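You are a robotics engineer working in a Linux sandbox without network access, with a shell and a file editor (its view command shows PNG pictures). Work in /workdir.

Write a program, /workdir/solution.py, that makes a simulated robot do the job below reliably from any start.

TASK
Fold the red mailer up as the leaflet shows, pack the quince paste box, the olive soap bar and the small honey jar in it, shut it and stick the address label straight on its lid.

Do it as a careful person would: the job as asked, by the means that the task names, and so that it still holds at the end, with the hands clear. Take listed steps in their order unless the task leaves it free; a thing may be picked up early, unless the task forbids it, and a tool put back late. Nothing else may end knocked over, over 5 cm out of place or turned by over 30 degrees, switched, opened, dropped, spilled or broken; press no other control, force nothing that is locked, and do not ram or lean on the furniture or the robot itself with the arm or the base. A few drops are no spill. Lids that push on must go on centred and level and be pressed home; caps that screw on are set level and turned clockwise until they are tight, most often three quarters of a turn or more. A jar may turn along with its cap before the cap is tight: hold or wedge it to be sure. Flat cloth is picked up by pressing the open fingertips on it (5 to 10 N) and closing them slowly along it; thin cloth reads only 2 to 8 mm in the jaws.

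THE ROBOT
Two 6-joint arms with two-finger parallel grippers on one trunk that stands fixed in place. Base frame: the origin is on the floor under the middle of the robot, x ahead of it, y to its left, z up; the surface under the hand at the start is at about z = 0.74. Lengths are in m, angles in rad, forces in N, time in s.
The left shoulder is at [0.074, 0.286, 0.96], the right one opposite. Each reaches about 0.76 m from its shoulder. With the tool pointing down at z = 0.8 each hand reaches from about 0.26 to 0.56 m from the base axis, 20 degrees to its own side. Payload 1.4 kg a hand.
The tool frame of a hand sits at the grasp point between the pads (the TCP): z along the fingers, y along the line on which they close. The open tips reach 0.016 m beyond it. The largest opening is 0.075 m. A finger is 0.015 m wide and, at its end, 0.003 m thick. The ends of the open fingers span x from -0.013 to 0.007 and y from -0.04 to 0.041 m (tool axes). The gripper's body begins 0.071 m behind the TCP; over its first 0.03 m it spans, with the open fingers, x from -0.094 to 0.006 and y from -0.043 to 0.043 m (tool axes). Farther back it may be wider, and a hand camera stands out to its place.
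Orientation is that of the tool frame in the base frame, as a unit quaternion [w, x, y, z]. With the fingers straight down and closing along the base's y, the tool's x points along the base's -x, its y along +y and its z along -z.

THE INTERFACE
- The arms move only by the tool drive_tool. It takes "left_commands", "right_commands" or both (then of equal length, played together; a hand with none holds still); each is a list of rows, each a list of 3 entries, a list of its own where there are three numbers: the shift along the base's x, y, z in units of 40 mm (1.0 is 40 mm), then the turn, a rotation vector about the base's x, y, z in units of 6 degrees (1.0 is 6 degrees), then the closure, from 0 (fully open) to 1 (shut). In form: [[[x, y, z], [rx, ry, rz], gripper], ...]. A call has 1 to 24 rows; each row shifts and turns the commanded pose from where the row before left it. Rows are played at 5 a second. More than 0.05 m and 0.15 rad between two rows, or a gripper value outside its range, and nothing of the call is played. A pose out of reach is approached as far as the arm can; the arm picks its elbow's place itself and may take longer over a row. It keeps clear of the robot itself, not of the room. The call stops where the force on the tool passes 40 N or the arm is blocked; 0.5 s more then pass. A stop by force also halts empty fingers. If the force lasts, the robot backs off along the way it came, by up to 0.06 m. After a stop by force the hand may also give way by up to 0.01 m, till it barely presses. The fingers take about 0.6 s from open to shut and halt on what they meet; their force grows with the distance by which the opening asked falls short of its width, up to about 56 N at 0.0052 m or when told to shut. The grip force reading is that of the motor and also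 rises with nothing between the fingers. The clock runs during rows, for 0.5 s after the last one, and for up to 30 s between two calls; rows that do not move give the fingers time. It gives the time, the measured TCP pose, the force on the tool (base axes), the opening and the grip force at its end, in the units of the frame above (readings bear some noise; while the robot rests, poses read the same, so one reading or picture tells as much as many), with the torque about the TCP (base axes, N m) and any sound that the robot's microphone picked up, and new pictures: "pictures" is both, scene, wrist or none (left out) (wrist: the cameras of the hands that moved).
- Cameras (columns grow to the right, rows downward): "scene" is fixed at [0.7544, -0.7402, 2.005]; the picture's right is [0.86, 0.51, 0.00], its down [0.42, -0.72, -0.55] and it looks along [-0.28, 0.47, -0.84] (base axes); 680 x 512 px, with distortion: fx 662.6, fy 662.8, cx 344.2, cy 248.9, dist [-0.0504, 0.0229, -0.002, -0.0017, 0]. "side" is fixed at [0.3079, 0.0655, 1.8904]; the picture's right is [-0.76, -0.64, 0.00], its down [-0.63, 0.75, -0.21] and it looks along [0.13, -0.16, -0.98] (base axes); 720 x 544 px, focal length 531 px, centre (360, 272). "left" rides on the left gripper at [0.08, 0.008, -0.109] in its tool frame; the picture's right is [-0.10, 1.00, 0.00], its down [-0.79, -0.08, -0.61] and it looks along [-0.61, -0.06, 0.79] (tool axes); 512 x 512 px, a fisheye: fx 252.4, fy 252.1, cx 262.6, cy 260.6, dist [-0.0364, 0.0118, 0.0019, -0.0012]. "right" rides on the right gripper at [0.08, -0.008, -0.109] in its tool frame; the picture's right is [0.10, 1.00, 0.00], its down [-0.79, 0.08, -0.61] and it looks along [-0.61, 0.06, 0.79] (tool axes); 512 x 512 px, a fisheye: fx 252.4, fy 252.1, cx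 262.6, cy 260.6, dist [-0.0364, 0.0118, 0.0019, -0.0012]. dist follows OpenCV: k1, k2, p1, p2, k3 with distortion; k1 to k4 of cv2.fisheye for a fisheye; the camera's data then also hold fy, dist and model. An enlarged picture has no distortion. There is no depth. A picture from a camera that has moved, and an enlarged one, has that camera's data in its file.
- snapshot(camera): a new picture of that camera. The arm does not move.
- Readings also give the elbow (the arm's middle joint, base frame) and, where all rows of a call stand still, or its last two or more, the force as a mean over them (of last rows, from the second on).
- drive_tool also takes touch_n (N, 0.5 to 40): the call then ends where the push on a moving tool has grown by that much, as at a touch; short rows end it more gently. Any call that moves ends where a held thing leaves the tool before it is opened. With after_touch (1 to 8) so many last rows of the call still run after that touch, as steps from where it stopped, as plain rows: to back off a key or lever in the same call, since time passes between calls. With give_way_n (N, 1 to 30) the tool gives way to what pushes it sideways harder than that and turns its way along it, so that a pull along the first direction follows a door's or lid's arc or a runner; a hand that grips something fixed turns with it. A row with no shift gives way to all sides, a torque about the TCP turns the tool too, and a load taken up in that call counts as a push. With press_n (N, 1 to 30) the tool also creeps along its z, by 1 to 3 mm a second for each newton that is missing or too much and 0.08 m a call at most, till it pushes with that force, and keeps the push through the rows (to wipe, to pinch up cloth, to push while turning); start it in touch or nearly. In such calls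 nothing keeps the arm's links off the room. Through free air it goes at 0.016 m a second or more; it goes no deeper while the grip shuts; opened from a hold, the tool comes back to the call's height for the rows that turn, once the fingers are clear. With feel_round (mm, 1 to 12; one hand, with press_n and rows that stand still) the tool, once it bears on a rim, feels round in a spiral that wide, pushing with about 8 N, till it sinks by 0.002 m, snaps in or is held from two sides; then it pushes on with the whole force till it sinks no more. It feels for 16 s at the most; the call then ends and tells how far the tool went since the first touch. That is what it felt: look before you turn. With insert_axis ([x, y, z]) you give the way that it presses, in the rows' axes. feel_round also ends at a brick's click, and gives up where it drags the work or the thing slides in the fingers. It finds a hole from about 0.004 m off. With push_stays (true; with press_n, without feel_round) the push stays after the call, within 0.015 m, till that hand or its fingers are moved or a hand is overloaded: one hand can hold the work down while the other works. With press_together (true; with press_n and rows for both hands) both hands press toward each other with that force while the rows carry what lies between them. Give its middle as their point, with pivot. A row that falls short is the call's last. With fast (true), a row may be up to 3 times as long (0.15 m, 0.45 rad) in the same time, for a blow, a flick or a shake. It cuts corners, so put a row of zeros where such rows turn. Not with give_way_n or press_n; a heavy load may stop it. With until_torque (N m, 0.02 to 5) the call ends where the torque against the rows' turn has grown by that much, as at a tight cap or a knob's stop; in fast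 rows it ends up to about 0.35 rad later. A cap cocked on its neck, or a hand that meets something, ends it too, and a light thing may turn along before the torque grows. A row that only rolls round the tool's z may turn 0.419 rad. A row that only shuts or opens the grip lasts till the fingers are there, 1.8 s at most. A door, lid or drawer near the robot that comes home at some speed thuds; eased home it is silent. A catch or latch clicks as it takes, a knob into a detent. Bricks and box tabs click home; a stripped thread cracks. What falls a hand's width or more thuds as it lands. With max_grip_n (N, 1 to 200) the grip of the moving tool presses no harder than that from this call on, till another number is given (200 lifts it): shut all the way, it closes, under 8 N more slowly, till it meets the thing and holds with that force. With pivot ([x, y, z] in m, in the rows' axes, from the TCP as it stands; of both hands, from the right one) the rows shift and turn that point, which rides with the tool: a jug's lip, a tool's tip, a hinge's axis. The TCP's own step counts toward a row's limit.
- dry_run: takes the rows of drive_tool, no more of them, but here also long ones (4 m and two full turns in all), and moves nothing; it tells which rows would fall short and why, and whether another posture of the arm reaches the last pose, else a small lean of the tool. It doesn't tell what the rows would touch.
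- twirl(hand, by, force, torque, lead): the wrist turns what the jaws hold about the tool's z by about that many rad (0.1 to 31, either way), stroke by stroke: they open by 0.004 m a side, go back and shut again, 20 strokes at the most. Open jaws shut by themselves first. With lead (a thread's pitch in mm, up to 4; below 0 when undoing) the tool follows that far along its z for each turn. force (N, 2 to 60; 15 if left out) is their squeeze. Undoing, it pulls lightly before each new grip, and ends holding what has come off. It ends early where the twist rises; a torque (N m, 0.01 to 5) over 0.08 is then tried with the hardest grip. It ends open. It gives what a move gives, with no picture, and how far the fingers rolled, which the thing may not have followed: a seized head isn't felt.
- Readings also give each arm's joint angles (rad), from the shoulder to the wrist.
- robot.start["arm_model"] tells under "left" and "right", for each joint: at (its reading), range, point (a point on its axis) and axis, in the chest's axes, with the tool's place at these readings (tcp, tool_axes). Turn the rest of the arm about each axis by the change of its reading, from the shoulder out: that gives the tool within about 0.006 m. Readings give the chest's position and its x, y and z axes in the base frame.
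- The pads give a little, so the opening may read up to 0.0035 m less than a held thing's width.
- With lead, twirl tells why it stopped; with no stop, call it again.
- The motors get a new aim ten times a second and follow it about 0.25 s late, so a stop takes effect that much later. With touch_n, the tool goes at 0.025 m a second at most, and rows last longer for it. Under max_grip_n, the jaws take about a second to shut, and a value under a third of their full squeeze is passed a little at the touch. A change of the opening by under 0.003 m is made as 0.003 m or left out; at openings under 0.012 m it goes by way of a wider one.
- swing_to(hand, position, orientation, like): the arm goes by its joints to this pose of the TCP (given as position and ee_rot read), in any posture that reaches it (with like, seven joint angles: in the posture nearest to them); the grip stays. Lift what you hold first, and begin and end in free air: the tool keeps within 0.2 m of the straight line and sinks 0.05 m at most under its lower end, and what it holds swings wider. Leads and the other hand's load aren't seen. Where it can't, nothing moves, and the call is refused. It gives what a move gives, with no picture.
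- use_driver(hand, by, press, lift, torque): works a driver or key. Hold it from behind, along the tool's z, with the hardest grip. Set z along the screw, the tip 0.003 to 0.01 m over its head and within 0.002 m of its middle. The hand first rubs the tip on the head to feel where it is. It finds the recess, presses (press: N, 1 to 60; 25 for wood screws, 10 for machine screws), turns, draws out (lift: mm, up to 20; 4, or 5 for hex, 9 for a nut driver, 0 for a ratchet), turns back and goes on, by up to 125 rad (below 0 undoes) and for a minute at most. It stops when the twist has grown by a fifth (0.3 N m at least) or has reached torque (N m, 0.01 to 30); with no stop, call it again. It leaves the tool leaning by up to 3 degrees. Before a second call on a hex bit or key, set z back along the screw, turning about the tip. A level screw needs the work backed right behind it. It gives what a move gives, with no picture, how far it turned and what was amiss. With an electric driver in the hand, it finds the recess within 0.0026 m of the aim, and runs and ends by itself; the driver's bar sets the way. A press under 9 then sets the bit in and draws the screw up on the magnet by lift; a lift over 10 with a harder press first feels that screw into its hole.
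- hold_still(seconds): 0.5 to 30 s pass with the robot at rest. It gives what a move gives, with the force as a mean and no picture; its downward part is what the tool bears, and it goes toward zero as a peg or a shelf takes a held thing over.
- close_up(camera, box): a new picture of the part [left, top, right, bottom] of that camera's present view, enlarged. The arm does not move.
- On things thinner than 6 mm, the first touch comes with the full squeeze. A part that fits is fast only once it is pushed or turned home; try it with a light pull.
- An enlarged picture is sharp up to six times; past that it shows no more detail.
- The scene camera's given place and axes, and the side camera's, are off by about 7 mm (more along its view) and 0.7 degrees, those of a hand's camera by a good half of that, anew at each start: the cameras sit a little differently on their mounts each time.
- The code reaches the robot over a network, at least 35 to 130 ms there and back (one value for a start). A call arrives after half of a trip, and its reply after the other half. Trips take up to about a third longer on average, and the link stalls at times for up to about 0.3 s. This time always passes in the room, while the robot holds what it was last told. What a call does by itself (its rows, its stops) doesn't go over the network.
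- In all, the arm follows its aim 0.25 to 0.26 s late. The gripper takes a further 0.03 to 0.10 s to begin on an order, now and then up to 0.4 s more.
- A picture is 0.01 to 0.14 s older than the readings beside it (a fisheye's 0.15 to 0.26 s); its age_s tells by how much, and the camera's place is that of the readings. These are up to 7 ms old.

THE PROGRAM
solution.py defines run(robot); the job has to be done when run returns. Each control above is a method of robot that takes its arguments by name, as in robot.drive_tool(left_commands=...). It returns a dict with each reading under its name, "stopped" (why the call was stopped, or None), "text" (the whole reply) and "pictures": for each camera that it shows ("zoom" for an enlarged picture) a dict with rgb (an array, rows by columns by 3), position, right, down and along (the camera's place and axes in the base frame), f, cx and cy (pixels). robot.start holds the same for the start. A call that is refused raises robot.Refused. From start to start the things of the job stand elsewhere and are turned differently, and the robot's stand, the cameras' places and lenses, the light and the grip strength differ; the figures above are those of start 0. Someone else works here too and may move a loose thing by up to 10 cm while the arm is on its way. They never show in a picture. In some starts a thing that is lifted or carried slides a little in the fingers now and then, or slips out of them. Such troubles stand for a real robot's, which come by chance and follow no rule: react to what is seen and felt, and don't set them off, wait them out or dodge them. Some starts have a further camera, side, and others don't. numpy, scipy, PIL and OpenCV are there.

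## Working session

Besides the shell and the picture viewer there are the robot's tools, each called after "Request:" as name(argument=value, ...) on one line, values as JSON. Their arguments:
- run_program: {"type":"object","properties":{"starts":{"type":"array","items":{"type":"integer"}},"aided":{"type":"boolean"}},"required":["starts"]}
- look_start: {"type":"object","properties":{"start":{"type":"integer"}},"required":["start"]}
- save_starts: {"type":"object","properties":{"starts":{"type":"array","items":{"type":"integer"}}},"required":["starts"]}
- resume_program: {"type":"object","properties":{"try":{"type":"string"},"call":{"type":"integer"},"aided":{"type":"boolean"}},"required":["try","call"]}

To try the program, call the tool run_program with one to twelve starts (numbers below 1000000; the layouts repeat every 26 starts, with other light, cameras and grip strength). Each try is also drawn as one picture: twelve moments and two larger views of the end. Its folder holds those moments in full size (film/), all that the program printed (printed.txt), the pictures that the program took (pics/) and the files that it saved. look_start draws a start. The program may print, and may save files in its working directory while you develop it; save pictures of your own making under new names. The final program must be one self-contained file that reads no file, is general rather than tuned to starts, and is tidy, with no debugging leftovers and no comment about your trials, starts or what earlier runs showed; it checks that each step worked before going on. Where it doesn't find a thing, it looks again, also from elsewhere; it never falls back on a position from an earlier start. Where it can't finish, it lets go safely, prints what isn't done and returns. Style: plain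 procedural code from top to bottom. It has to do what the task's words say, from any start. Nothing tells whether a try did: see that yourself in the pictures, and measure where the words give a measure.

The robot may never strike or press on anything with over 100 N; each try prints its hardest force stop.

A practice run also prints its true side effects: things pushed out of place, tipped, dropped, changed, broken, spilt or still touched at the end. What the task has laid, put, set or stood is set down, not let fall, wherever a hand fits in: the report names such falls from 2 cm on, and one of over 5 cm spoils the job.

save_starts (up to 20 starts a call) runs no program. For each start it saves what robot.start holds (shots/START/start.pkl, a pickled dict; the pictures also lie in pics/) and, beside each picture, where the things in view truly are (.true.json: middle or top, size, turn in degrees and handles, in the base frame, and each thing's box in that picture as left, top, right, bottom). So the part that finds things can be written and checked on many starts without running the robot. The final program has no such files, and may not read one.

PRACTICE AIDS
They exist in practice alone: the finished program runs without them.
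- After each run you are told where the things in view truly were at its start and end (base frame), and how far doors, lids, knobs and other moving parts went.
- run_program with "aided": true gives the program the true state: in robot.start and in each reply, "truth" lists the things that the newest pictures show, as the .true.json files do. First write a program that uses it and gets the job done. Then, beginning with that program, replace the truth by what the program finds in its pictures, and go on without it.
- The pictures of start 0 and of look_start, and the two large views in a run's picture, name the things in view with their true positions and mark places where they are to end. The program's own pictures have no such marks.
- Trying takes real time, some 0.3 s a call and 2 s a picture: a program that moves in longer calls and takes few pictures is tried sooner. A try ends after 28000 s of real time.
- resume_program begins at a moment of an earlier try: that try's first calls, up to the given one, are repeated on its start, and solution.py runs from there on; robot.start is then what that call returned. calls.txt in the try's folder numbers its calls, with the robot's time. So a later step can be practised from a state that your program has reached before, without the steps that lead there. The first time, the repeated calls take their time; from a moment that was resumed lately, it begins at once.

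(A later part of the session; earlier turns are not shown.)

```bash
cd /workdir; cat src/b_vision.py src/c_flat.py
```

```text
# ---------------------------------------------------------------- the mailer's shape
# The mailer's frame has x to its right and y toward its lid. Its state is x, y, yaw and the angle of every crease.

def both_sides(half):
    return half + [(-x, y) for x, y in half[::-1]]


def panel_table():
    """For each panel its parent, a point of its crease, the way out from there and its outline (mm, lying flat)."""
    table = {'base': ('base', (0, 0), (0, 1), both_sides([(98.3, -61.5), (98.3, 61.5)])),
             'front': ('base', (0, -61.5), (0, -1), both_sides([(95.3, -124.4), (95.3, -61.5)])),
             'back': ('base', (0, 61.5), (0, 1), both_sides([(95.3, 61.5), (95.3, 124.6)])),
             'lid': ('back', (0, 124.6), (0, 1), both_sides([(87.3, 124.6), (87.3, 244.3)])),
             'tuck': ('lid', (0, 244.3), (0, 1), both_sides([(82, 244.3), (82, 280), (76.1, 294.1), (62, 300)]))}
    ear = [(95.3, 66), (147.5, 66), (151.5, 70), (151.5, 106.5), (127.6, 119.7), (95.3, 122)]
    wing = [(87.3, 127), (96, 128.8), (116, 142.7), (130, 160.3), (140.3, 177.5), (140.3, 218.2), (87.3, 237)]
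    parts = {'front ear': ('front', 95.3, [(x, -y) for x, y in ear]), 'back ear': ('back', 95.3, ear),
             'wing': ('lid', 87.3, wing),
             'outer': ('base', 98.3, [(98.3, -62.4), (161.3, -62.4), (161.3, 62.4), (98.3, 62.4)]),
             'top': ('outer', 161.3, [(161.3, -58.4), (168, -58.4), (168, 58.4), (161.3, 58.4)]),
             'inner': ('top', 168, [(168, -58.4), (228.3, -55), (228.3, 55), (168, 58.4)])}
    for side, sign in OUT.items():
        for name, (parent, crease, outline) in parts.items():
            table[f'{side} {name}'] = (f'{side} {parent}' if parent in parts else parent, (sign * crease, 0), (sign, 0),
                                       [(sign * x, y) for x, y in outline])
    return table


def along_outline(outline, step, inset=0.0):
    """Points along a convex outline, and the outward normal at each."""
    points, normals = [], []
    for a, b in zip(outline, np.roll(outline, -1, 0)):
        length = np.linalg.norm(b - a)
        normal = cross(unit(b - a), Z)
        for s in np.arange(inset, length - inset, step):
            points.append(a + s * (b - a) / length)
            normals.append(normal * np.sign(normal @ (a - outline.mean(0))))
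    return np.array(points).reshape(-1, 3), np.array(normals).reshape(-1, 3)


def within(panel, points):
    """How far flat points lie inside a panel."""
    corners, normals = SIDES[panel]
    return ((corners * normals).sum(1) - points @ normals.T).min(-1)


def edge_table():
    """Points on the panels' edges: their panel, place, outward normal, and whether the card is cut there."""
    parts = [along_outline(outline, 0.006, 0.004) for outline in OUTLINE]
    owner = np.concatenate([[i] * len(part[0]) for i, part in enumerate(parts)])
    points, normals = (np.vstack(column) for column in zip(*parts))
    cut = np.all([within(i, points + 0.0007 * normals) < 0 for i in range(len(NAMES))], 0)
    x, y = np.abs(points[:, 0]) / MM, points[:, 1] / MM
    plain = ~((x > 225) & (np.abs(np.abs(y) - 32.5) < 13)) & ~((x < 13) & (y < -120))
    return owner[plain], points[plain], normals[plain], cut[plain]


PANELS = panel_table()
NAMES = list(PANELS)
SLOT = {name: 2 + i for i, name in enumerate(NAMES) if i}
CHAINS = [[SLOT[a], SLOT[b]] for a, b in (('back', 'lid'), ('lid', 'tuck'), ('left outer', 'left inner'), ('right outer', 'right inner'))]
PARENT = [NAMES.index(panel[0]) for panel in PANELS.values()]
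CREASE = [vec(*panel[1], 1.5) * MM for panel in PANELS.values()]
CREASE_AXIS = [cross(vec(*panel[2], 0), Z) for panel in PANELS.values()]
OUTLINE = [np.array([(x, y, 1.5) for x, y in panel[3]]) * MM for panel in PANELS.values()]
SIDES = [along_outline(outline, 1.0) for outline in OUTLINE]
RIM = [along_outline(outline, 0.03)[0] for outline in OUTLINE]
EDGES = edge_table()


def panel_frames(state):
    R, t = [about(Z, state[2])], [vec(state[0], state[1], TABLE)]
    for i in range(1, len(NAMES)):
        fold = about(CREASE_AXIS[i], state[2 + i])
        t.append(t[PARENT[i]] + R[PARENT[i]] @ (CREASE[i] - fold @ CREASE[i]))
        R.append(R[PARENT[i]] @ fold)
    return np.array(R), np.array(t)


def mailer_outlines(state):
    return [rim @ R.T + t for rim, R, t in zip(RIM, *panel_frames(state))]


# ---------------------------------------------------------------- pictures

CARD_COLOUR = vec(157, 61, 54)


def project(view, points):
    """Pixels at which a view shows points of the base frame."""
    x, y, z = np.moveaxis((points - view['p']) @ view['R'], -1, 0)
    k = view['dist']
    if view['fisheye']:
        r = np.hypot(x, y) + 1e-12
        t = np.minimum(np.arctan2(r, z), 1.5)
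        scale = t * (1 + t ** 2 * (k[0] + t ** 2 * (k[1] + t ** 2 * (k[2] + t ** 2 * k[3])))) / r
        a, b = x * scale, y * scale
    else:
        a, b = x / np.maximum(z, 0.05), y / np.maximum(z, 0.05)
        r2 = np.minimum(a * a + b * b, 1.5)
        scale = 1 + r2 * (k[0] + r2 * (k[1] + r2 * k[4]))
        a, b = (a * scale + 2 * k[2] * a * b + k[3] * (r2 + 2 * a * a),
                b * scale + k[2] * (r2 + 2 * b * b) + 2 * k[3] * a * b)
    return np.stack([view['f'] * a + view['cx'], view['fy'] * b + view['cy']], -1)


def sample(image, pixels, outside=0.0):
    return map_coordinates(image, [pixels[..., 1], pixels[..., 0]], order=1, cval=outside)


def redness(rgb):
    return (rgb[..., 0] - 2 * rgb[..., 1] + rgb[..., 2]) / (rgb.sum(-1) + 30)


def white_balance(picture):
    """The gains that give the card its usual colour, in a picture of the whole blank."""
    rgb = cv2.blur(picture['rgb'].astype('f4'), (5, 5))
    red = redness(rgb)
    gains = CARD_COLOUR / np.median(rgb[red >= 0.85 * np.percentile(red, 98)] + 1, 0)
    return gains / gains.mean()


def new_view(picture, gains):
    """A picture with its camera, and what in it is red card and what may hide the card."""
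    rgb = cv2.GaussianBlur((picture['rgb'] * gains).astype('f4'), (0, 0), 0.6)
    light, red = rgb.mean(-1), redness(rgb)
    grey = np.ptp(rgb, axis=-1) < 0.33 * rgb.max(-1) + 3
    card = np.where(grey, -0.15, np.clip((red - 0.21) / 0.08, -1, 1)).astype('f4')
    return dict(rgb=rgb, red=red, hand=(grey & (light < 100)).astype('f4'), card=card,
                p=np.array(picture['position']), R=nearest_rotation(np.array([picture[k] for k in ('right', 'down', 'along')]).T),
                f=picture['f'], fy=picture.get('fy', picture['f']), cx=picture['cx'], cy=picture['cy'],
                dist=picture.get('dist', np.zeros(5)), fisheye=picture.get('model') == 'fisheye')


def camera_pose(view, errors):
    """Where a hand camera really was, given the errors of its arm and of its mount."""
    p, R = true_chain(S[view['arm']], view['q'], view['way'], errors)[:2]
    return p + R @ (view['mount'][0] + errors[12:15]), R @ turn(errors[15:18]) @ view['mount'][1]


def photograph(camera):
    picture, gains = S['robot'].snapshot(camera=camera)['pictures'][camera], S['gains'].setdefault(camera, [])
    if not S['rounds'] or not gains:
        gains.append(white_balance(picture))
    view = new_view(picture, np.median(gains, 0))
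    if camera in HANDS:
        p, R = chain(S[camera], joints(camera))[:2]
        view.update(arm=camera, q=joints(camera), way=S[camera]['way'].copy(), mount=(R.T @ (view['p'] - p), R.T @ view['R']))
        view['p'], view['R'] = camera_pose(view, S[camera]['errors'])
    return view


def cover(view, outlines, layer):
    """Sum of a layer of the picture over what the outlines cover."""
    pixels = np.round(project(view, np.vstack(outlines)) * 16).astype(np.int32)
    mask = np.zeros(layer.shape, np.uint8)
    for polygon in np.split(pixels, np.cumsum([len(outline) for outline in outlines])[:-1]):
        cv2.fillPoly(mask, [polygon], 1, shift=4)
    return cv2.mean(layer, mask)[0] * cv2.countNonZero(mask)


def climb(score, start, steps, rounds=4):
    """Pattern search for the best score; the steps halve each round."""
    best, value = np.array(start, float), score(np.array(start, float))
    for size in 0.5 ** np.arange(rounds):
        for _ in range(12):
            before = value
            for step in np.diag(steps)[np.nonzero(steps)] * size:
                for trial in best + step, best - step:
                    new = score(trial)
                    if new > value:
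                        best, value = trial, new
                        break
            if value == before:
                break
    return best, value


def outline_score(views):
    return lambda state: sum(cover(view, mailer_outlines(state), view['card']) for view in views)


def strikes(eye, points, frames, skip):
    """The least share of the way from the eye to each point at which the line of sight meets a panel."""
    least = np.full(len(points), np.inf)
    for i, (R, t) in enumerate(zip(*frames)):
        start, ray = (eye - t) @ R, (points - eye) @ R
        for level in 0.0003, 0.0027:
            share = (level - start[2]) / (ray[:, 2] + 1e-12)
            met = (within(i, start + share[:, None] * ray) > 0) & (share > 0) & (skip != i)
            least = np.where(met, np.minimum(least, share), least)
    return least


def seen_edges(view, frames):
    """Points where this view has to show red card ending: their panel, place and the way out of the red."""
    owner, points, normals, cut = EDGES
    R, t = frames[0][owner], frames[1][owner]
    points, normals = np.einsum('nij,nj->ni', R, points) + t, np.einsum('nij,nj->ni', R, normals)
    ray = points - view['p']
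    pixel = np.linalg.norm(ray, axis=1, keepdims=True) / view['f']
    ray = ray / (pixel * view['f'])
    facing = -(ray * R[:, :, 2]).sum(1, keepdims=True)
    out = cross(cross(normals, R[:, :, 2]), ray)
    out *= np.sign((out * normals).sum(1, keepdims=True)) / np.linalg.norm(out, axis=1, keepdims=True)
    points = points + 0.0015 * np.where(cut[:, None], np.sign(facing) * R[:, :, 2], out)
    free = np.isinf(strikes(view['p'], points + 2 * pixel * out, frames, owner))
    rim = cut & (-(ray * normals).sum(1) * 0.003 > 1.1 * pixel[:, 0])
    rim &= strikes(view['p'], points + 0.7 * pixel * out, frames, owner) > 0.995
    keep = (free | rim) & (np.abs(facing[:, 0]) > 0.12)
    return owner[keep], points[keep], out[keep]


def find_edges(view, layer, points, out, span):
    """Looks across predicted edges for the drop of a layer: offsets in pixels, their gradients, and what was found."""
    at = project(view, points)
    slopes = np.stack([project(view, points + 1e-4 * axis) - at for axis in np.eye(3)], -1) / 1e-4
    tangent = np.einsum('nij,nj->ni', slopes, cross(out, points - view['p']))
    normal = tangent[:, ::-1] * (1, -1) / np.linalg.norm(tangent, axis=1, keepdims=True)
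    normal *= np.sign(np.einsum('ni,nij,nj->n', normal, slopes, out))[:, None]
    steps = np.arange(-span - 2.5, span + 2.6, 0.5)
    line = at[:, None] + steps[:, None] * normal[:, None]
    level, hidden = sample(layer, line), sample(view['hand'], line, 1.0)
    drop = (level[:, 2:-6] - level[:, 6:-2]) * (level[:, 2:-6] > 0.2)
    merit = np.minimum(drop, 0.25) * np.exp(-0.5 * (steps[4:-4] / span) ** 2) + 0.3 * drop
    i, k = np.arange(len(at)), 1 + merit[:, 1:-1].argmax(1)
    for _ in range(2):
        k = np.clip(k + (drop[i, k + 1] > drop[i, k]) - (drop[i, k - 1] > drop[i, k]).astype(int), 1, drop.shape[1] - 2)
    before, peak, after = drop[i, k - 1], drop[i, k], drop[i, k + 1]
    offset = steps[k + 4] + np.clip(0.25 * (before - after) / np.minimum(before - 2 * peak + after, -1e-6), -0.5, 0.5)
    shown = sample(view['hand'], at[:, None] + vec(-1.5, 2.5)[:, None] * normal[:, None], 1.0).max(1) < 0.5
    return offset, np.einsum('ni,nij->nj', normal, slopes), (peak > 0.05) & (hidden[i, k + 8] < 0.5), shown


def fit_mailer(views, state, spread, spans=(8, 5, 3, 2, 2), slack=(0.001, 0.005)):
    """Fits the mailer's state, and the cameras' poses within their slack, to the edges of the red card."""
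    spread = np.r_[spread, np.tile(np.repeat(slack, 3), len(views))]
    change, size = np.zeros(len(spread)), len(state)
    for span in spans:
        now = state + change[:size]
        frames = R, t = panel_frames(now)
        rows, offsets, found, shown, owners, moved = [], [], [], [], [], []
        for n, view in enumerate(views):
            own = slice(size + 6 * n, size + 6 * n + 6)
            view = {**view, 'p': view['p'] + change[own][:3], 'R': turn(change[own][3:]) @ view['R']}
            owner, points, out = seen_edges(view, frames)
            offset, slope, good, clear = find_edges(view, view['red'], points, out, span)
            J = np.zeros((len(points), len(spread)))
            J[:, :2], J[:, 2] = slope[:, :2], np.radians(cross(points - t[0], slope)[:, 2])
            J[:, own] = -np.hstack([slope, cross(points - view['p'], slope)])
            carrier = owner.copy()
            for i in range(len(NAMES) - 1, 0, -1):
                J[:, 2 + i] = (carrier == i) * np.radians(cross(points - R[i] @ CREASE[i] - t[i], slope) @ R[i] @ CREASE_AXIS[i])
                carrier[carrier == i] = PARENT[i]
            for store, item in zip((rows, offsets, found, shown, owners, moved), (J, offset, good, clear, owner, view)):
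                store.append(item)
        J, offset, found, shown, owner = (np.concatenate(part) for part in (rows, offsets, found, shown, owners))
        J, scale, step = J * spread, max(0.6, span / 4), np.zeros(len(spread))
        for _ in range(5):
            weight = 0.25 * found / (scale ** 2 + (offset - J @ step) ** 2)
            information = J.T @ (J * weight[:, None]) + np.eye(len(spread))
            step = np.linalg.solve(information, J.T @ (weight * offset) - change / (spread + 1e-12))
        change += step * spread
    fits = found & (np.abs(offset - J @ step) < 1.2)
    return dict(state=state + change[:size], views=moved, fitting=int(fits.sum()), share=fits.sum() / max(1, (fits | shown).sum()),
                doubt=np.linalg.inv(information) * np.outer(spread, spread),
                panels={name: (int(fits[owner == i].sum()), int((fits | shown)[owner == i].sum())) for i, name in enumerate(NAMES)})


def search_blank(views):
    """The flat blank's state from its outline, wherever on the table it lies."""
    score, flat = outline_score(views), np.zeros(len(NAMES) - 1)
    places = [vec(x, y) for x in np.arange(0.26, 0.7, 0.07) for y in np.arange(-0.35, 0.4, 0.07)]
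    blot = lambda c: [vec(*c, TABLE) + 0.13 * vec(*heading(a), 0) for a in range(0, 360, 30)]
    middle = max(places, key=lambda c: sum(cover(view, [np.array(blot(c))], view['card']) for view in views))
    steps = np.r_[0.03, 0.03, 8, flat]
    starts = [climb(score, np.r_[middle - 0.055 * heading(yaw + 90), yaw, flat], steps, 1) for yaw in range(0, 360, 20)]
    starts.sort(key=lambda start: -start[1])
    return max((climb(score, start[0], steps / 2) for start in starts[:3]), key=lambda result: result[1])[0]


# ---------------------------------------------------------------- finding the goods and the label
# A thing's place is x, y and the bearing of its long side. A tint is log(red / green) and log(green / blue), less the table's.

QUINCE, SOAP, JAR, LABEL = 'quince paste box', 'olive soap bar', 'small honey jar', 'address label'
THINGS = {QUINCE: dict(hand='left', size=(70, 45), levels=(0, 6, 12, 18), tint=(0.08, 0.26)),
          SOAP: dict(hand='left', size=(65, 42), levels=(0, 6, 12, 18), tint=(-0.35, 0.02)),
          JAR: dict(hand='right', size=(41, 41), levels=(32, 38), tint=(-0.12, 0.26)),
          LABEL: dict(hand='right', size=(85, 60), levels=(75,), tint=(-0.3, -0.35))}
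TINTS = [(0, 0), (0.7, -0.25), (-0.3, -0.35)]


def oblong(length, breadth):
    corners = np.array([(1, 1, 0), (0, 1, 0), (-1, 1, 0), (-1, 0, 0), (-1, -1, 0), (0, -1, 0), (1, -1, 0), (1, 0, 0)])
    return corners * vec(length, breadth, 0) / 2


def circle(radius):
    return np.array([radius * vec(*heading(a), 0) for a in range(0, 360, 20)])


def footprint(name, place, grown=0.0):
    length, breadth = (np.array(THINGS[name]['size']) + 2 * grown) * MM
    outline = circle(length / 2) if name == JAR else oblong(length, breadth)
    return outline @ about(Z, place[2]).T + vec(place[0], place[1], TABLE)


def likeness(view, name, near):
    """For each pixel how much it looks like this thing, from -1 to 1; print on it is filled in."""
    logs = np.log(view['rgb'] + 6)
    tint, light = logs[..., :2] - logs[..., 1:], view['rgb'].mean(-1)
    ground = np.stack(np.meshgrid(np.arange(0.28, 0.68, 0.015), np.arange(-0.55, 0.55, 0.015), TABLE), -1).reshape(-1, 3)
    pixels = project(view, ground[np.argsort(np.linalg.norm(ground - near, axis=1))])
    pixels = pixels[sample(view['card'], pixels) < -0.9][:400]
    if len(pixels) < 20:
        return -np.ones_like(light)
    tint = tint - [np.median(sample(tint[..., i], pixels)) for i in (0, 1)]
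    own = THINGS[name]['tint']
    others = np.min([np.linalg.norm(tint - other, axis=-1) for other in TINTS if other != own], 0)
    layer = np.clip((others - np.linalg.norm(tint - own, axis=-1)) / 0.12, -1, 1)
    if name == LABEL:
        layer = np.minimum(layer, np.clip((light / np.median(sample(light, pixels)) - 1.1) / 0.4, -1, 1))
    if name == QUINCE:
        warmth = np.minimum(view['rgb'][..., 0] - view['rgb'][..., 1], view['rgb'][..., 1] - view['rgb'][..., 2])
        layer = np.maximum(layer, np.clip((warmth / np.median(sample(warmth, pixels)) - 1.45) / 0.2, -1, 1))
    size = 2 * int(0.005 * view['f'] / np.linalg.norm(near - view['p'])) + 1
    return cv2.morphologyEx(layer.astype('f4'), cv2.MORPH_CLOSE, cv2.getStructuringElement(cv2.MORPH_ELLIPSE, (size, size)))


def seek(view, name, near, radius, floor=0.0):
    """The place of a thing within a radius of a point, or None if this view does not show it there."""
    levels = (np.array(THINGS[name]['levels']) + floor) * MM
    near = vec(near[0], near[1], TABLE + levels[-1])
    layer = likeness(view, name, near)
    steps = np.arange(-radius - 0.06, radius + 0.06, 0.004)
    grid = near + np.stack(np.meshgrid(steps, steps, 0), -1)[:, :, 0]
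    plan = sample(layer, project(view, grid), -1.0)
    size = THINGS[name]['size'][1] // 10 * 2 + 1
    contrast = cv2.blur(plan, (size, size)) - cv2.blur(plan, (3 * size, 3 * size))
    contrast[(np.linalg.norm(grid - near, axis=-1) > radius) | (grid[..., 0] > 0.76) | (grid[..., 0] < 0.17)] = -9
    solid = lambda place, grown=0.0: [footprint(name, place, grown) + level * Z for level in levels]
    score, ones = lambda place: cover(view, solid(place), layer), np.ones_like(layer)
    for _ in range(3):
        peak = grid[np.unravel_index(contrast.argmax(), contrast.shape)]
        starts = [vec(*peak[:2], yaw) for yaw in ((0,) if name == JAR else (0, 45, 90, 135))]
        place, value = max((climb(score, start, vec(0.006, 0.006, 12 * (name != JAR)), 5) for start in starts),
                           key=lambda result: result[1])
        area, wide = cover(view, solid(place), ones), solid(place, 14)
        around = (cover(view, wide, layer) - value) / max(1, cover(view, wide, ones) - area)
        if area > 80 and value > 0.4 * area and around < -0.25:
            return vec(*place[:2], wrap(place[2], 180))
        contrast[np.linalg.norm(grid - peak, axis=-1) < 0.04] = -9
    return None


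# ---------------------------------------------------------------- learning the arms' errors from the flat blank

MIDDLE = vec(0, 55, 0)
JOINT_NOISE = vec(1, 1, 1, 2.5, 2.5, 2.5) * 1e-3


def box_frame(x, y, yaw):
    return about(Z, yaw), vec(x, y, TABLE)


def spot(x, y, z=0.0):
    """A point of the mailer's frame (mm) in the base frame."""
    B, origin = box_frame(*S['mailer'][:3])
    return origin + B @ vec(x, y, z) * MM


def way(x, y, z=0.0):
    return about(Z, S['mailer'][2]) @ vec(x, y, z)


def held(yaw=0.0, lean=0.0, roll=0.0):
    return down(S['mailer'][2] + yaw, lean, roll)


def gaze(target, R, far):
    """The way point from which the hand's camera sees a target from so far, clear of the fingers."""
    return way_point(target - R @ (far * unit(vec(-0.15, 0, 1)) + EYE - TIP), R, 0)


def viewpoints(hand, target, count):
    """Safe poses from which the hand sees the target, as unlike each other as can be, in a short order."""
    points, angles = [], []
    for yaw in azimuth(hand, target) + vec(-80, -40, 0, 40, 80):
        for lean, roll, far in [(l, r, f) for l in (0, 20, 40) for r in (-40, 0, 40) for f in (0.28, 0.36)]:
            point = gaze(target, down(yaw, lean, roll), far)
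            if point['p'][2] > 0.87 and 0.25 < point['p'][0] < 0.58 and margin(hand, point['p'], point['R']) > 10:
                q = reach(hand, point['p'], point['R'])
                if clearance(hand, q) > 0.08:
                    points.append(point)
                    angles.append(q)
    if len(points) < count:
        raise Trouble('the blank cannot be seen from enough sides')
    gaps = np.linalg.norm(np.array(angles)[:, None] - angles, axis=2)
    chosen = [gaps.sum(1).argmin()]
    while len(chosen) < count:
        chosen.append(gaps[chosen].min(0).argmax())
    tour = chosen[:1]
    while len(tour) < count:
        tour.append(min(set(chosen) - set(tour), key=lambda i: gaps[tour[-1], i]))
    return [points[i] for i in tour]


def sighting(view):
    """Where a hand's camera stood relative to the flat blank, or None if it did not see it well."""
    steps = np.r_[0.02, 0.02, 4, np.zeros(len(NAMES) - 1)]
    state = climb(outline_score([view]), S['mailer'], steps)[0]
    fit = fit_mailer([view], state, 0 * state, (14, 9, 5, 3, 2, 2), (0.02, 0.1))
    if fit['fitting'] < 110 or fit['share'] < 0.75:
        return None
    B, origin = box_frame(*state[:3])
    real = fit['views'][0]
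    points, axes = chain(S[view['arm']], view['q'])[2:]
    sway = np.vstack([cross(axes, view['p'] - points).T, axes.T]) * JOINT_NOISE
    doubt = fit['doubt'][-6:, -6:] + sway @ sway.T + np.diag([0.0004] * 3 + [0.001] * 3) ** 2
    return dict({key: view[key] for key in ('arm', 'q', 'way', 'mount')}, p=B.T @ (real['p'] - origin), R=B.T @ real['R'],
                weight=np.linalg.inv(np.linalg.cholesky(doubt)))


def fit_errors(rounds):
    """Fits both arms' errors and the blank's place in each round of sightings. Returns the misfit of the last round."""
    def misfits(v):
        parts = []
        for sightings, place in zip(rounds, v[36:].reshape(-1, 3)):
            B, origin = box_frame(*place)
            for seen in sightings:
                p, R = camera_pose(seen, v[18 * HANDS.index(seen['arm']):][:18])
                parts.append(seen['weight'] @ np.r_[p - origin - B @ seen['p'], turn_of(R @ (B @ seen['R']).T)])
        return np.r_[(v[:36] - np.tile(USUAL_ERRORS, 2)) / np.tile(ERROR_SPREAD, 2), np.ravel(parts)]

    start = np.r_[S['left']['errors'], S['right']['errors'], np.ravel(S['places'] + [S['mailer'][:3]])]
    scale = np.r_[ERROR_SPREAD, ERROR_SPREAD, [0.01, 0.01, 1] * len(rounds)]
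    result = least_squares(misfits, start, x_scale=scale, max_nfev=8)
    result = least_squares(misfits, result.x, x_scale=scale, loss='soft_l1', f_scale=2.5, max_nfev=8)
    return result.x, np.sqrt((result.fun[-6 * len(rounds[-1]):].reshape(-1, 6) ** 2).mean(1))


def stand_by(*hands):
    go_to({hand: way_point(vec(0.27, -0.42 * OUT[hand], 0.97), down(-30 * OUT[hand]), 0) for hand in hands})


def find_blank():
    """Looks for the flat blank with one camera after another."""
    for camera in 'scene', 'left', 'right':
        if camera in HANDS:
            go_to({camera: gaze(vec(0.43, -0.05 * OUT[camera], TABLE), down(40 * OUT[camera], 25), 0.45)}, rest=2)
        view = photograph(camera)
        if camera in HANDS:
            stand_by(camera)
        state = search_blank([view])
        fit = fit_mailer([view], state, 0 * state, (12, 8, 5, 3, 2, 2), (0.02, 0.05))
        if fit['fitting'] > 100 and fit['share'] > 0.7:
            S['mailer'] = state
            return
    raise Trouble('the flat mailer is not found')


def calibrate(count):
    """Photographs the flat blank from many poses of both hands, and learns from that where the hands really are."""
    for _ in range(3):
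        stand_by(*HANDS)
        find_blank()
        sightings = []
        for hand in HANDS:
            for point in viewpoints(hand, spot(*MIDDLE), count):
                go_to({hand: point}, rest=2)
                sightings.append(sighting(photograph(hand)))
            stand_by(hand)
        sightings = [seen for seen in sightings if seen]
        if min(sum(seen['arm'] == hand for seen in sightings) for hand in HANDS) < count - 2:
            continue
        fitted, misfit = fit_errors(S['rounds'] + [sightings])
        if (misfit > 2.5).sum() > 1:
            continue
        S['rounds'].append(sightings)
        S['places'] = list(fitted[36:].reshape(-1, 3))
        S['mailer'][:3] = fitted[-3:]
        for hand, errors in zip(HANDS, fitted[:36].reshape(2, 18)):
            S[hand]['errors'] = errors
            S[hand]['goal'] = true_chain(S[hand], S[hand]['aim'])[:2]
        return
    raise Trouble('the arms could not be calibrated on the blank')


def begin(robot):
    S.clear()
    S.update(robot=robot, reading=robot.start, gains={}, rounds=[], places=[], things={}, holder=None, carried=None, locked=[], packed=[],
             stuck=None, spin=0.0, clicks=0, label_tries=0)
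    for hand in HANDS:
        S[hand] = new_arm(robot.start, hand)
```

```bash
cd /workdir; cat src/d_goods.py src/f_shut.py
```

```text
# ---------------------------------------------------------------- room on the table

# The room that each thing takes up about its place (mm): the label's is its own and its feeder's.
BLOCKS = {QUINCE: [((-35, -23, 0), (35, 23, 18))], SOAP: [((-33, -21, 0), (33, 21, 18))], JAR: [((-22, -22, 0), (22, 22, 38))],
          LABEL: [((-43, -30, 70), (0, 30, 78)), ((-19, -60, 0), (99, 60, 78))]}
# For each stage: where the mailer lies, the farthest it may move left, a disc (y, radius) and an oblong that must be clear.
ROOMS = dict(flat=((0.4, 0.0), 0.09, (0.055, 0.285), ((-0.03, -0.255), (0.125, 0.365))),
             ears=((0.465, 0.04), 0.12, (0, 0.25), ((-0.05, -0.275), (0.09, 0.295))),
             wall=((0.465, 0.04), 0.2, (0, 0), ((-0.05, -0.37), (0.09, 0))),
             shut=((0.415, 0.02), 0.06, (0, 0.2), ((-0.12, -0.23), (0.06, 0.25))))


def room_gap(stage, where, points):
    """How far points lie outside the room that a stage of the work needs."""
    (ahead, radius), (low, high) = ROOMS[stage][2:]
    local = points[:, :2] - where
    return min((np.linalg.norm(local - (0, ahead), axis=1) - radius).min(), np.maximum(low - local, local - high).max(1).min())


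def plan_stages():
    """Chooses for each stage where the mailer is to lie, clear of the label's feeder."""
    x, y, yaw = S['things'][LABEL]
    outline = np.vstack([along_outline(oblong(*(high - low)[:2]) + (low + high) / 2, 15)[0] for low, high in np.array(BLOCKS[LABEL])])
    outline = outline * MM @ about(Z, yaw).T + vec(x, y, 0)
    S['stages'] = {}
    for stage, (where, limit, *_) in ROOMS.items():
        where = vec(*where)
        while room_gap(stage, where, outline) < 0.02 and where[1] < limit:
            where[1] += 0.005
        S['stages'][stage] = where


def in_the_way(name, place, grown=0.0):
    return any(room_gap(stage, where, footprint(name, place, grown)) < 0.005 for stage, where in S['stages'].items())


def gap_to_others(name, points):
    """How near points come to the other things on the table."""
    gaps = [1.0]
    for other, (x, y, yaw) in S['things'].items():
        local = (points - vec(x, y, TABLE)) @ about(Z, yaw) / MM
        for low, high in BLOCKS[other] if other != name else ():
            gaps.append(np.linalg.norm(np.maximum(np.maximum(low - local, local - high), 0), axis=1).min() * MM)
    return min(gaps)


def hand_points(point):
    """Points on the fingers, the body and the camera of a hand at a way point."""
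    half, levels = 37.5 * (1 - point['grip']), vec(-71, -55, -40, 14)
    fingers = [(x, side * (half + np.interp(z, levels, (22, 20, 15, 3))), z) for z in range(-70, 15, 12)
               for x in np.linspace(np.interp(z, levels, (-100, -97, -60, -9)), 6, 4) for side in (-1, 1)]
    body = [(x, y, -71) for x in (-94, -44, 6) for y in (-60, 0, 60)]
    camera = [(x, y, z) for x in (62, 100) for y in (-22, 22) for z in (-100, -140)]
    return point['p'] + (np.array(fingers + body + camera) * MM - point['at']) @ point['R'].T


def ease(hand, name, *points):
    """The room (degrees or mm) that way points leave to the arm's joints and to things but this one; below 0: too little."""
    room = min(12, min(gap_to_others(name, hand_points(point)) for point in points) / MM - 7)
    for point in points:
        if room >= 0:
            room = min(room, margin(hand, point['p'], point['R'], point['at']) - 3)
    return room


# ---------------------------------------------------------------- finding and handling the goods

GOODS = {QUINCE: dict(slot=(-43, 4, 90), lean=32, opening=75, squeeze=8, reads=44),
         SOAP: dict(slot=(26, -19, 0), lean=10, opening=75, squeeze=8, reads=42),
         JAR: dict(slot=(37, 29, 90), lean=40, opening=62, squeeze=14, reads=36)}
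SURVEYS = (0.44, 0.33), (0.33, 0.38), (0.58, 0.3), (0.42, 0.05)


def top_of(name, place):
    return vec(place[0], place[1], TABLE + THINGS[name]['levels'][-1] * MM)


def look_at(hand, target, far):
    """A picture of a point, from about so far."""
    points = [gaze(target, down(azimuth(hand, target) + yaw, lean), far + more)
              for more in (0, 0.06, 0.12) for lean in (15, 0, 30, 45, -15, -30) for yaw in (0, -40, 40)]
    for point in points:
        if ease(hand, None, point) > 1:
            go_to({hand: point}, rest=2)
            return photograph(hand)
    return photograph(hand)


def find(name):
    """Looks for a thing where it was last seen, then all over its side of the table, and measures it from near by."""
    hand = THINGS[name]['hand']
    for survey in (None,) + SURVEYS * 2:
        place = S['things'].get(name)
        if survey:
            near = vec(survey[0], -survey[1] * OUT[hand], TABLE)
            place = seek(look_at(hand, near, 0.42), name, near, 0.3)
        for _ in range(2):
            if place is not None:
                before, place = place, seek(look_at(hand, top_of(name, place), 0.21), name, place, 0.12)
                if place is not None and np.linalg.norm((place - before)[:2]) < 0.03:
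                    S['things'][name] = place
                    return place
    raise Trouble(f'the {name} is not found')


def grasp_point(name, place, lean, height=0.0, opening=None):
    """The hand at a thing, or so many mm over it, with its back toward the place's bearing."""
    level = max(4, THINGS[name]['levels'][-1] - 24) + height
    p = vec(*(place[:2] - 0.003 * heading(place[2])), TABLE + level * MM)
    return way_point(p, down(place[2], lean), closure(GOODS[name]['opening'] if opening is None else opening), 0 * Z, corner(lean))


def grasp_ease(name, place, lean):
    return ease(THINGS[name]['hand'], name, grasp_point(name, place, lean), grasp_point(name, place, lean, 60))


def choose_grasp(name, place, leans):
    """The hand's bearing and lean for picking a thing up, or None."""
    if name == JAR:
        yaws = [(azimuth('right', top_of(name, place)) + skew, abs(skew) / 30) for skew in range(-105, 106, 15)]
    else:
        yaws = [(place[2] + end + skew, abs(skew) / 2) for end in (0, 180) for skew in (0, -10, 10, -20, 20)]
    options = [(grasp_ease(name, vec(*place[:2], yaw), lean), cost + lean / 30, yaw, lean) for yaw, cost in yaws for lean in leans]
    options = [(room - cost, yaw, lean) for room, cost, yaw, lean in options if room >= 0]
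    return max(options)[1:] if options else None


def holds(name):
    return abs(width(THINGS[name]['hand']) / MM - GOODS[name]['reads'] - 1.5) < 7


def pick_up(name, leans):
    """Lifts a thing a little. Returns the hand's lean, or None if no grasp with such a lean reaches it."""
    hand = THINGS[name]['hand']
    for _ in range(5):
        place = find(name)
        grasp = choose_grasp(name, place, leans)
        if grasp is None:
            return None
        yaw, lean = grasp
        go_to({hand: grasp_point(name, vec(*place[:2], yaw), lean, 60)}, rest=2)
        seen = seek(photograph(hand), name, place, 0.03)
        if seen is None or np.linalg.norm((seen - place)[:2]) > 0.012 or abs(wrap(seen[2] - place[2], 180)) > 8:
            continue
        at = lambda height, opening=None: grasp_point(name, vec(*seen[:2], yaw), lean, height, opening)
        follow({hand: [at(THINGS[name]['levels'][-1] * 0.4 + 20)]}, rest=0)
        settle(hand)
        follow({hand: [at(0)]}, speed=0.06)
        follow({hand: [at(0, 0)]}, rest=4, max_grip_n=GOODS[name]['squeeze'])
        if holds(name):
            follow({hand: [at(25, 0)]}, speed=0.08)
            if holds(name):
                S.update(carried=name, taken=(vec(*seen[:2], yaw), lean))
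                return lean
        follow({hand: [way_point(grip=at(0)['grip']), at(70)]}, max_grip_n=200)
    raise Trouble(f'the {name} cannot be picked up')


def set_down(name, place, lean, floor=0.0):
    """Lowers the held thing from close over a place, lets it go and lifts the hand off it."""
    hand = THINGS[name]['hand']
    at = lambda height, opening=0: grasp_point(name, place, lean, floor + height, opening)
    settle(hand)
    follow({hand: [at(0), {**at(0), 'push': -1.5 * Z}]}, speed=0.04, rest=2, carrying=True)
    opening = THINGS[name]['size'][1] + 11
    follow({hand: [at(0, opening)]}, rest=2, max_grip_n=200)
    S['carried'] = None
    follow({hand: [at(45, opening)]}, rest=0)


def put_back():
    """Sets the carried thing down where it was taken, if it is still in the fingers."""
    name, (place, lean) = S['carried'], S['taken']
    hand = THINGS[name]['hand']
    if holds(name):
        follow({hand: [way_point(vec(*tip(hand)[:2], TABLE + 0.12), push=0 * Z)]}, rest=0, carrying=True)
        follow({hand: route(hand, grasp_point(name, place, lean, 105, 0)) + [grasp_point(name, place, lean, 20, 0)]}, carrying=True)
        set_down(name, place, lean)
        S['things'][name] = place
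    S['carried'] = None


def choose_parking(name, lean):
    """A free place for the held thing, out of the way, where the grasp for packing reaches it."""
    hand, now = THINGS[name]['hand'], S['things'][name]
    nearest = min([0.375] + [place[0] for other, place in S['things'].items() if other != LABEL])
    places = [vec(x, -y * OUT[hand], yaw * OUT[hand]) for x in np.arange(nearest, 0.59, 0.025)
              for y in np.arange(0.3, 0.49 if hand == 'left' else 0.55, 0.02) for yaw in (0, -30, -60, 30)]
    places.sort(key=lambda place: np.linalg.norm((place - now)[:2]) + abs(place[2]) / 600)
    for least in 6, 0:
        for place in places:
            if not in_the_way(name, place, 8) and gap_to_others(name, footprint(name, place)) > 0.035 and \
                    min(grasp_ease(name, place, lean), grasp_ease(name, place, GOODS[name]['lean'])) >= least:
                return place
    raise Trouble(f'there is no free place for the {name}')


def outward(hand, p, least=0.0):
    """The hand's attitude for touching a point, leaning out as far as the reach needs, and its lowest point then."""
    lean = np.clip((distance(hand, p) - 0.39) / 0.0042, least, 45)
    return down(azimuth(hand, p), lean), corner(lean)


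def touch_down(p, press, at=TIP):
    """Way points that land a point of the hand softly and then press with it."""
    return [way_point(p + lift * Z, at=at) for lift in (0.02, 0.011, 0.005, 0)] + \
           [way_point(push=-share * press * Z, at=at) for share in ((0.2, 0.5, 1) if press > 5 else (1,))]


def press_on(hand, p, R, press, at=TIP, height=0.06):
    """Brings the shut fingers down on a point and keeps pressing."""
    travel(hand, p + height * Z, R, 1, at)
    move(hand, p + 0.02 * Z, at=at)
    settle(hand, within=0.002)
    follow({hand: touch_down(p, press, at)[1:]})


def slide(hand, p, shift):
    """Presses on a flat thing at a point and draws it along; the fingers slip, so they go farther."""
    end = p + 1.4 * shift
    R, at = outward(hand, max(p, end, key=lambda point: distance(hand, point)))
    press_on(hand, p, R, 4, at)
    follow({hand: [way_point(push=2.2 * unit(shift) - 4 * Z, at=at), way_point(end, at=at)]}, speed=0.08)
    follow({hand: [way_point(tip(hand, at), push=0 * Z, at=at), way_point(tip(hand, at) + 0.06 * Z, at=at)]}, rest=0)


def park(name):
    """Moves a thing out of the way, to where it is easy to take."""
    hand = THINGS[name]['hand']
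    lean = pick_up(name, (0, 15, 30, 45))
    start = top_of(name, S['things'][name])
    if lean is None:
        return slide(hand, start, 0.06 * unit(vec(0.4, -0.36 * OUT[hand], start[2]) - start))
    place = choose_parking(name, lean)
    between = np.linspace(vec(*start[:2], TABLE + 0.06), vec(*place[:2], TABLE + 0.06), 20)
    height = 25 if gap_to_others(name, between) > 0.1 or hand == 'left' else 100
    follow({hand: [way_point(tip(hand) + (height - 25) * MM * Z)]}, rest=0, carrying=True)
    follow({hand: route(hand, grasp_point(name, place, lean, height, 0)) + [grasp_point(name, place, lean, 20, 0)]}, rest=0,
           carrying=True)
    set_down(name, place, lean)
    S['things'][name] = place


# ---------------------------------------------------------------- packing

def slot_of(name):
    x, y, yaw = GOODS[name]['slot']
    return vec(*spot(x, y)[:2], S['mailer'][2] + yaw)


def look_inside(name):
    """Notes whether a thing lies in the box, looking from one side and if need be from another."""
    for attitude in held(0, 10), held(40, 15, 10), held(70, 25):
        if name not in S['packed']:
            travel('left', at_side('left', 120, -40, 170), held(0, 10), 0)
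            go_to({'left': gaze(spot(0, -20), attitude, 0.28)}, rest=2)
            if seek(photograph('left'), name, spot(0, 0), 0.085, 3) is not None:
                S['packed'].append(name)
    stow('left')


def pack(name):
    """Carries a thing in from the side, under the height of the lid, and sets it down in its slot."""
    hand, (x, y, _) = THINGS[name]['hand'], GOODS[name]['slot']
    if name not in S['things']:
        look_inside(name)
        return name in S['packed'] or find(name)
    lean = pick_up(name, [GOODS[name]['lean']])
    if lean is None:
        park(name)
        return stow(hand)
    del S['things'][name]
    over = lambda p, height, opening=0: grasp_point(name, vec(*p[:2], slot_of(name)[2]), lean, height, opening)
    gate, rim = at_side(hand, 225, -35, 0), spot(x, min(y, 0) - 10)
    follow({hand: [way_point(tip(hand) + 0.075 * Z)]}, rest=0, carrying=True)
    follow({hand: route(hand, over(gate, 105)) + [over(rim, 105)]}, speed=0.15, rest=0, carrying=True)
    if not holds(name):
        raise Balked(f'the {name} has slipped')
    follow({hand: [over(slot_of(name), 63), over(slot_of(name), 33)]}, speed=0.08, rest=0, carrying=True)
    set_down(name, slot_of(name), lean, 3)
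    follow({hand: [over(rim, 105, 55), over(gate, 105, 55)]}, speed=0.15, rest=0)
    observe()


# ---------------------------------------------------------------- shutting the lid
# gape is the lid's angle from shut.

HINGE = vec(0, 62.5, 64.5)


def gape():
    return 180 - angle('back') - angle('lid')


def lid_axes(gape):
    """The way along the lid from its hinge, and its inner normal."""
    return vec(0, *heading(180 - gape)), vec(0, *heading(270 - gape))


def wing_axes(gape, wing, up, out):
    """A point of a wing, so far from the lid's hinge and from its own crease; the ways along and out from the crease; its normal."""
    (along, inner), (c, s) = lid_axes(gape), heading(wing)
    return HINGE + 87 * X + up * along + out * (c * X + s * inner), along, c * X + s * inner, c * inner - s * X


def on_rim(hand, s, z, press=0.0):
    return way_point(at_side(hand, s, -28, z), mirrored(hand, 0, 18, 55), closure(40), -press * Z, corner(18) + OUT[hand] * 0.02 * Y)


def let_go_of_rim():
    hand, S['holder'] = S['holder'], None
    if hand:
        follow({hand: [on_rim(hand, 82, 61), on_rim(hand, 82, 75), on_rim(hand, 86, 95), on_rim(hand, 170, 110)]}, speed=0.1, rest=0)
        stow(hand)


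def hold_rim(hand):
    """Holds the box down with the open jaws astride a side wall."""
    if S['holder'] != hand:
        if S['holder']:
            let_go_of_rim()
            observe()
        go_to({hand: on_rim(hand, 150, 110)})
        follow({hand: [on_rim(hand, 90, 95), on_rim(hand, 86, 66), on_rim(hand, 82, 60), on_rim(hand, 82, 60, 16)]}, speed=0.1)
        S['holder'] = hand
        observe({'lid': angle('lid')})


def on_wing(hand, gape, wing, opening, back=0.0, moment=0.0):
    """The jaws on both faces of a wing, or drawn back from there."""
    p, along, out, normal = wing_axes(gape, wing, 82, 38)
    axis = heading(50) @ (along, out)
    R = tool_axes(side_way(hand, -axis), side_way(hand, normal))
    R = R @ about(Z, 180 * (R[:, 0] @ side_way(hand, out) < 0))
    return way_point(at_side(hand, *p + back * axis), R, closure(opening), 0 * Z,
                     twist=moment * cross(side_way(hand, out), side_way(hand, normal)))


def pinch(hand, open_point, shut_point):
    follow({hand: [open_point]}, speed=0.1)
    follow({hand: [shut_point]}, rest=3)
    if not 0.001 < width(hand) < 0.007:
        raise Balked('the flap is not in the fingers')


def crease_wing(hand):
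    hold_rim(OTHER[hand])
    now = gape(), angle(hand + ' wing')
    go_to({hand: on_wing(hand, *now, 55, 50)})
    pinch(hand, on_wing(hand, *now, 55), on_wing(hand, *now, 0))
    follow({hand: [on_wing(hand, 88, wing, 0, 0, 0.2) for wing in (15, 30, 50, 70, 90, 110, 122, 130) if wing > now[1]]},
           speed=0.18, rest=15)
    follow({hand: [on_wing(hand, 88, wing, 0) for wing in (110, 90, 74)]}, speed=0.18, rest=0)
    follow({hand: [on_wing(hand, 88, 72, 30), on_wing(hand, 88, 70, 30, 50), on_wing(hand, 88, 55, 30, 70)]}, speed=0.15, rest=0)
    observe({hand + ' wing': 72, 'lid': -5})


def on_tuck(gape, tuck, opening, back=0.0, moment=0.0, press=0.0):
    """The right hand's jaws on both faces of the tuck flap, or drawn back from there."""
    out, normal = lid_axes(gape - tuck)
    axis = heading(38) @ (out, X)
    R = tool_axes(way(*-axis), way(*normal))
    R = R @ about(Z, 180 * (R[:, 0] @ way(*heading(-52) @ (out, X)) > 0))
    return way_point(spot(*HINGE + 119.7 * lid_axes(gape)[0] + 36 * out + 15 * X + back * axis), R, closure(opening), -press * Z,
                     twist=moment * way(1, 0))


def crease_tuck():
    """Bends the tuck flap far over, then brings the lid forward by it."""
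    hold_rim('left')
    now = gape(), angle('tuck')
    go_to({'right': on_tuck(*now, 55, 50)})
    pinch('right', on_tuck(*now, 55), on_tuck(*now, 0))
    follow({'right': [on_tuck(gape, tuck, 0, moment=0.25) for gape, tuck in ((98, 25), (101, 45), (105, 68), (110, 90), (116, 110))
                      if tuck > now[1]]}, speed=0.15, rest=15)
    follow({'right': [on_tuck(100, 80, 0), on_tuck(88, 62, 0)]}, speed=0.15, rest=0)
    let_go_of_rim()
    follow({'right': [on_tuck(78, 60, 0, press=2), on_tuck(66, 58, 0, press=4)]}, rest=12)
    follow({'right': [on_tuck(77, 60, 0), on_tuck(78, 60, 40), on_tuck(78, 60, 40, 70)]}, speed=0.15, rest=0)
    stow('right')
    observe({'tuck': 60, 'lid': 7})


def astride_wing(hand, gape, wing, push=0.0, press=0.0, off=0.0, up=0.0):
    """The open jaws astride the edge between lid and wing: one finger on the lid, the other on the wing."""
    (c, s), (u, v) = heading(np.interp(gape, (25, 80), (10, 60))), heading(np.interp(gape, (40, 80), (44, 55)))
    (p, along, _, normal), inner = wing_axes(gape, wing, 85, 39 * v), lid_axes(gape)[1]
    R = tool_axes(side_way(hand, -c * (v * X - u * inner) - s * along), side_way(hand, u * X + v * inner))
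    R = R @ about(Z, 180 * (R[:, 0] @ side_way(hand, along) < 0))
    return way_point(at_side(hand, *p - 1.5 * normal + off * X - up * inner), R, closure(40), side_way(hand, press * inner - push * X),
                     TIP + np.sign(R[:, 1] @ side_way(hand, X)) * 0.02 * Y)


def enter_wings():
    """Both hands squeeze the wings in and bring the lid down till they are well inside the side walls."""
    both = lambda *steps: {hand: [astride_wing(hand, *step) for step in steps] for hand in HANDS}
    start = gape()
    go_to({hand: astride_wing(hand, start, 74, off=45, up=8) for hand in HANDS})
    follow(both((start, 74, 0, 0, 8, 8), (start, 74, 0, 0.3, 2)), speed=0.08)
    follow(both((start, 96, 2.5, 0.5)), speed=0.06, rest=3)
    follow(both(*[(gape, 96, 2.5, 1.5) for gape in np.linspace(start, 45, 4)[1:]]), speed=0.06, rest=3)
    follow(both((35, 96, 2.5, 2), (24, 94, 2.5, 2.5)), speed=0.06, rest=3)
    follow(both((24, 90, 0, 2.5)), rest=25)
    follow(both((35, 90, 0, 0, 5, 5), (40, 90, 0, 0, 45, 40)), speed=0.1, rest=0)
    S['mailer'][:2] += way(0, -0.02)[:2]
    stow(*HANDS)
    observe({'lid': 38, 'left wing': 87, 'right wing': 87})


def behind_box(y=70, z=52, push=0.0, x=10):
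    return way_point(spot(x, y, z), held(180, 50, 5), 1, way(0, -push), corner(38))


def astride_tuck(gape, tuck, out, opening, off=0.0, push=0.0, x=-8):
    """One finger on the tuck flap, pushing toward the lid's hinge, the other over the lid."""
    along, normal = lid_axes(gape - tuck)
    p = HINGE + 119.7 * lid_axes(gape)[0] + out * along - (2 + off) * normal + x * X
    return way_point(spot(*p), held(0, 28, 30), closure(opening), way(*push * unit(HINGE + x * X - p)), corner(28) - opening / 2 * MM * Y)


def on_lid(gape, opening, roll, press=0.0, up=0.0):
    along, inner = lid_axes(gape)
    return way_point(spot(*HINGE + 92 * along - (1.5 + up) * inner - 8 * X), held(0, 28, roll), closure(opening), way(*press * inner),
                     corner(28) + opening / 2 * MM * Y)


def shut_lid():
    """With the right hand behind the box, the left steers the tuck flap in behind the front wall and presses the lid home."""
    start, tuck, lag = gape(), angle('tuck'), 0 * Z
    go_to({'right': behind_box(100, 100, x=150)})
    follow({'right': [behind_box(90, 70), behind_box(80), behind_box(71)]}, speed=0.1)
    go_to({'left': astride_tuck(start, tuck, 36, 48, 40, x=-140)})
    follow({'left': [astride_tuck(start, tuck, 36, 48, 35), astride_tuck(start, tuck, 36, 48, 8)]})
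    stop, origin = behind_box(), S['mailer'][:2].copy()
    for *shape, push in ((start - 4, 66, 37, 48, 0.5), (43, 78, 37, 46, 1.5), (40, 90, 36, 44, 2.5), (38, 101, 35, 41, 3),
                         (35, 111, 33, 38, 3.5), (33, 114, 32, 36, 3.5), (26, 114, 32, 36, 3.5), (20, 113, 32, 36, 3.5),
                         (16, 112, 32, 36, 3.5)):
        point = astride_tuck(*shape, push=push)
        follow({'left': [{**point, 'p': point['p'] + lag}], 'right': [{**stop, 'push': way(0, -push)}]}, speed=0.06)
        lag = np.clip(lag - 0.7 * (tip('left', point['at']) - point['p']), -0.02, 0.02)
        S['mailer'][:2] = origin + (tip('right', stop['at']) - stop['p']) @ way(0, 1) * way(0, 1)[:2]
    follow({'left': [on_lid(16, 40, 20, 2), on_lid(15, 52, 3, 2.5)], 'right': [behind_box(), behind_box(85)]}, speed=0.06)
    follow({'left': [on_lid(8, 60, 3, 4)], 'right': [behind_box(95, 90)]}, speed=0.06)
    follow({'left': [on_lid(0, 70, 3, 6), on_lid(0, 70, 3, 14)]}, speed=0.06, rest=25)
    follow({'left': [on_lid(0, 70, 3), on_lid(0, 70, 3, 0, 70)], 'right': [behind_box(100, 130, x=100)]}, speed=0.1, rest=0)
    stow(*HANDS)
    observe({'lid': 90, 'tuck': 88})
    if gape() < 14:
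        S['mailer'][SLOT['lid']] = 180 - angle('back')
```

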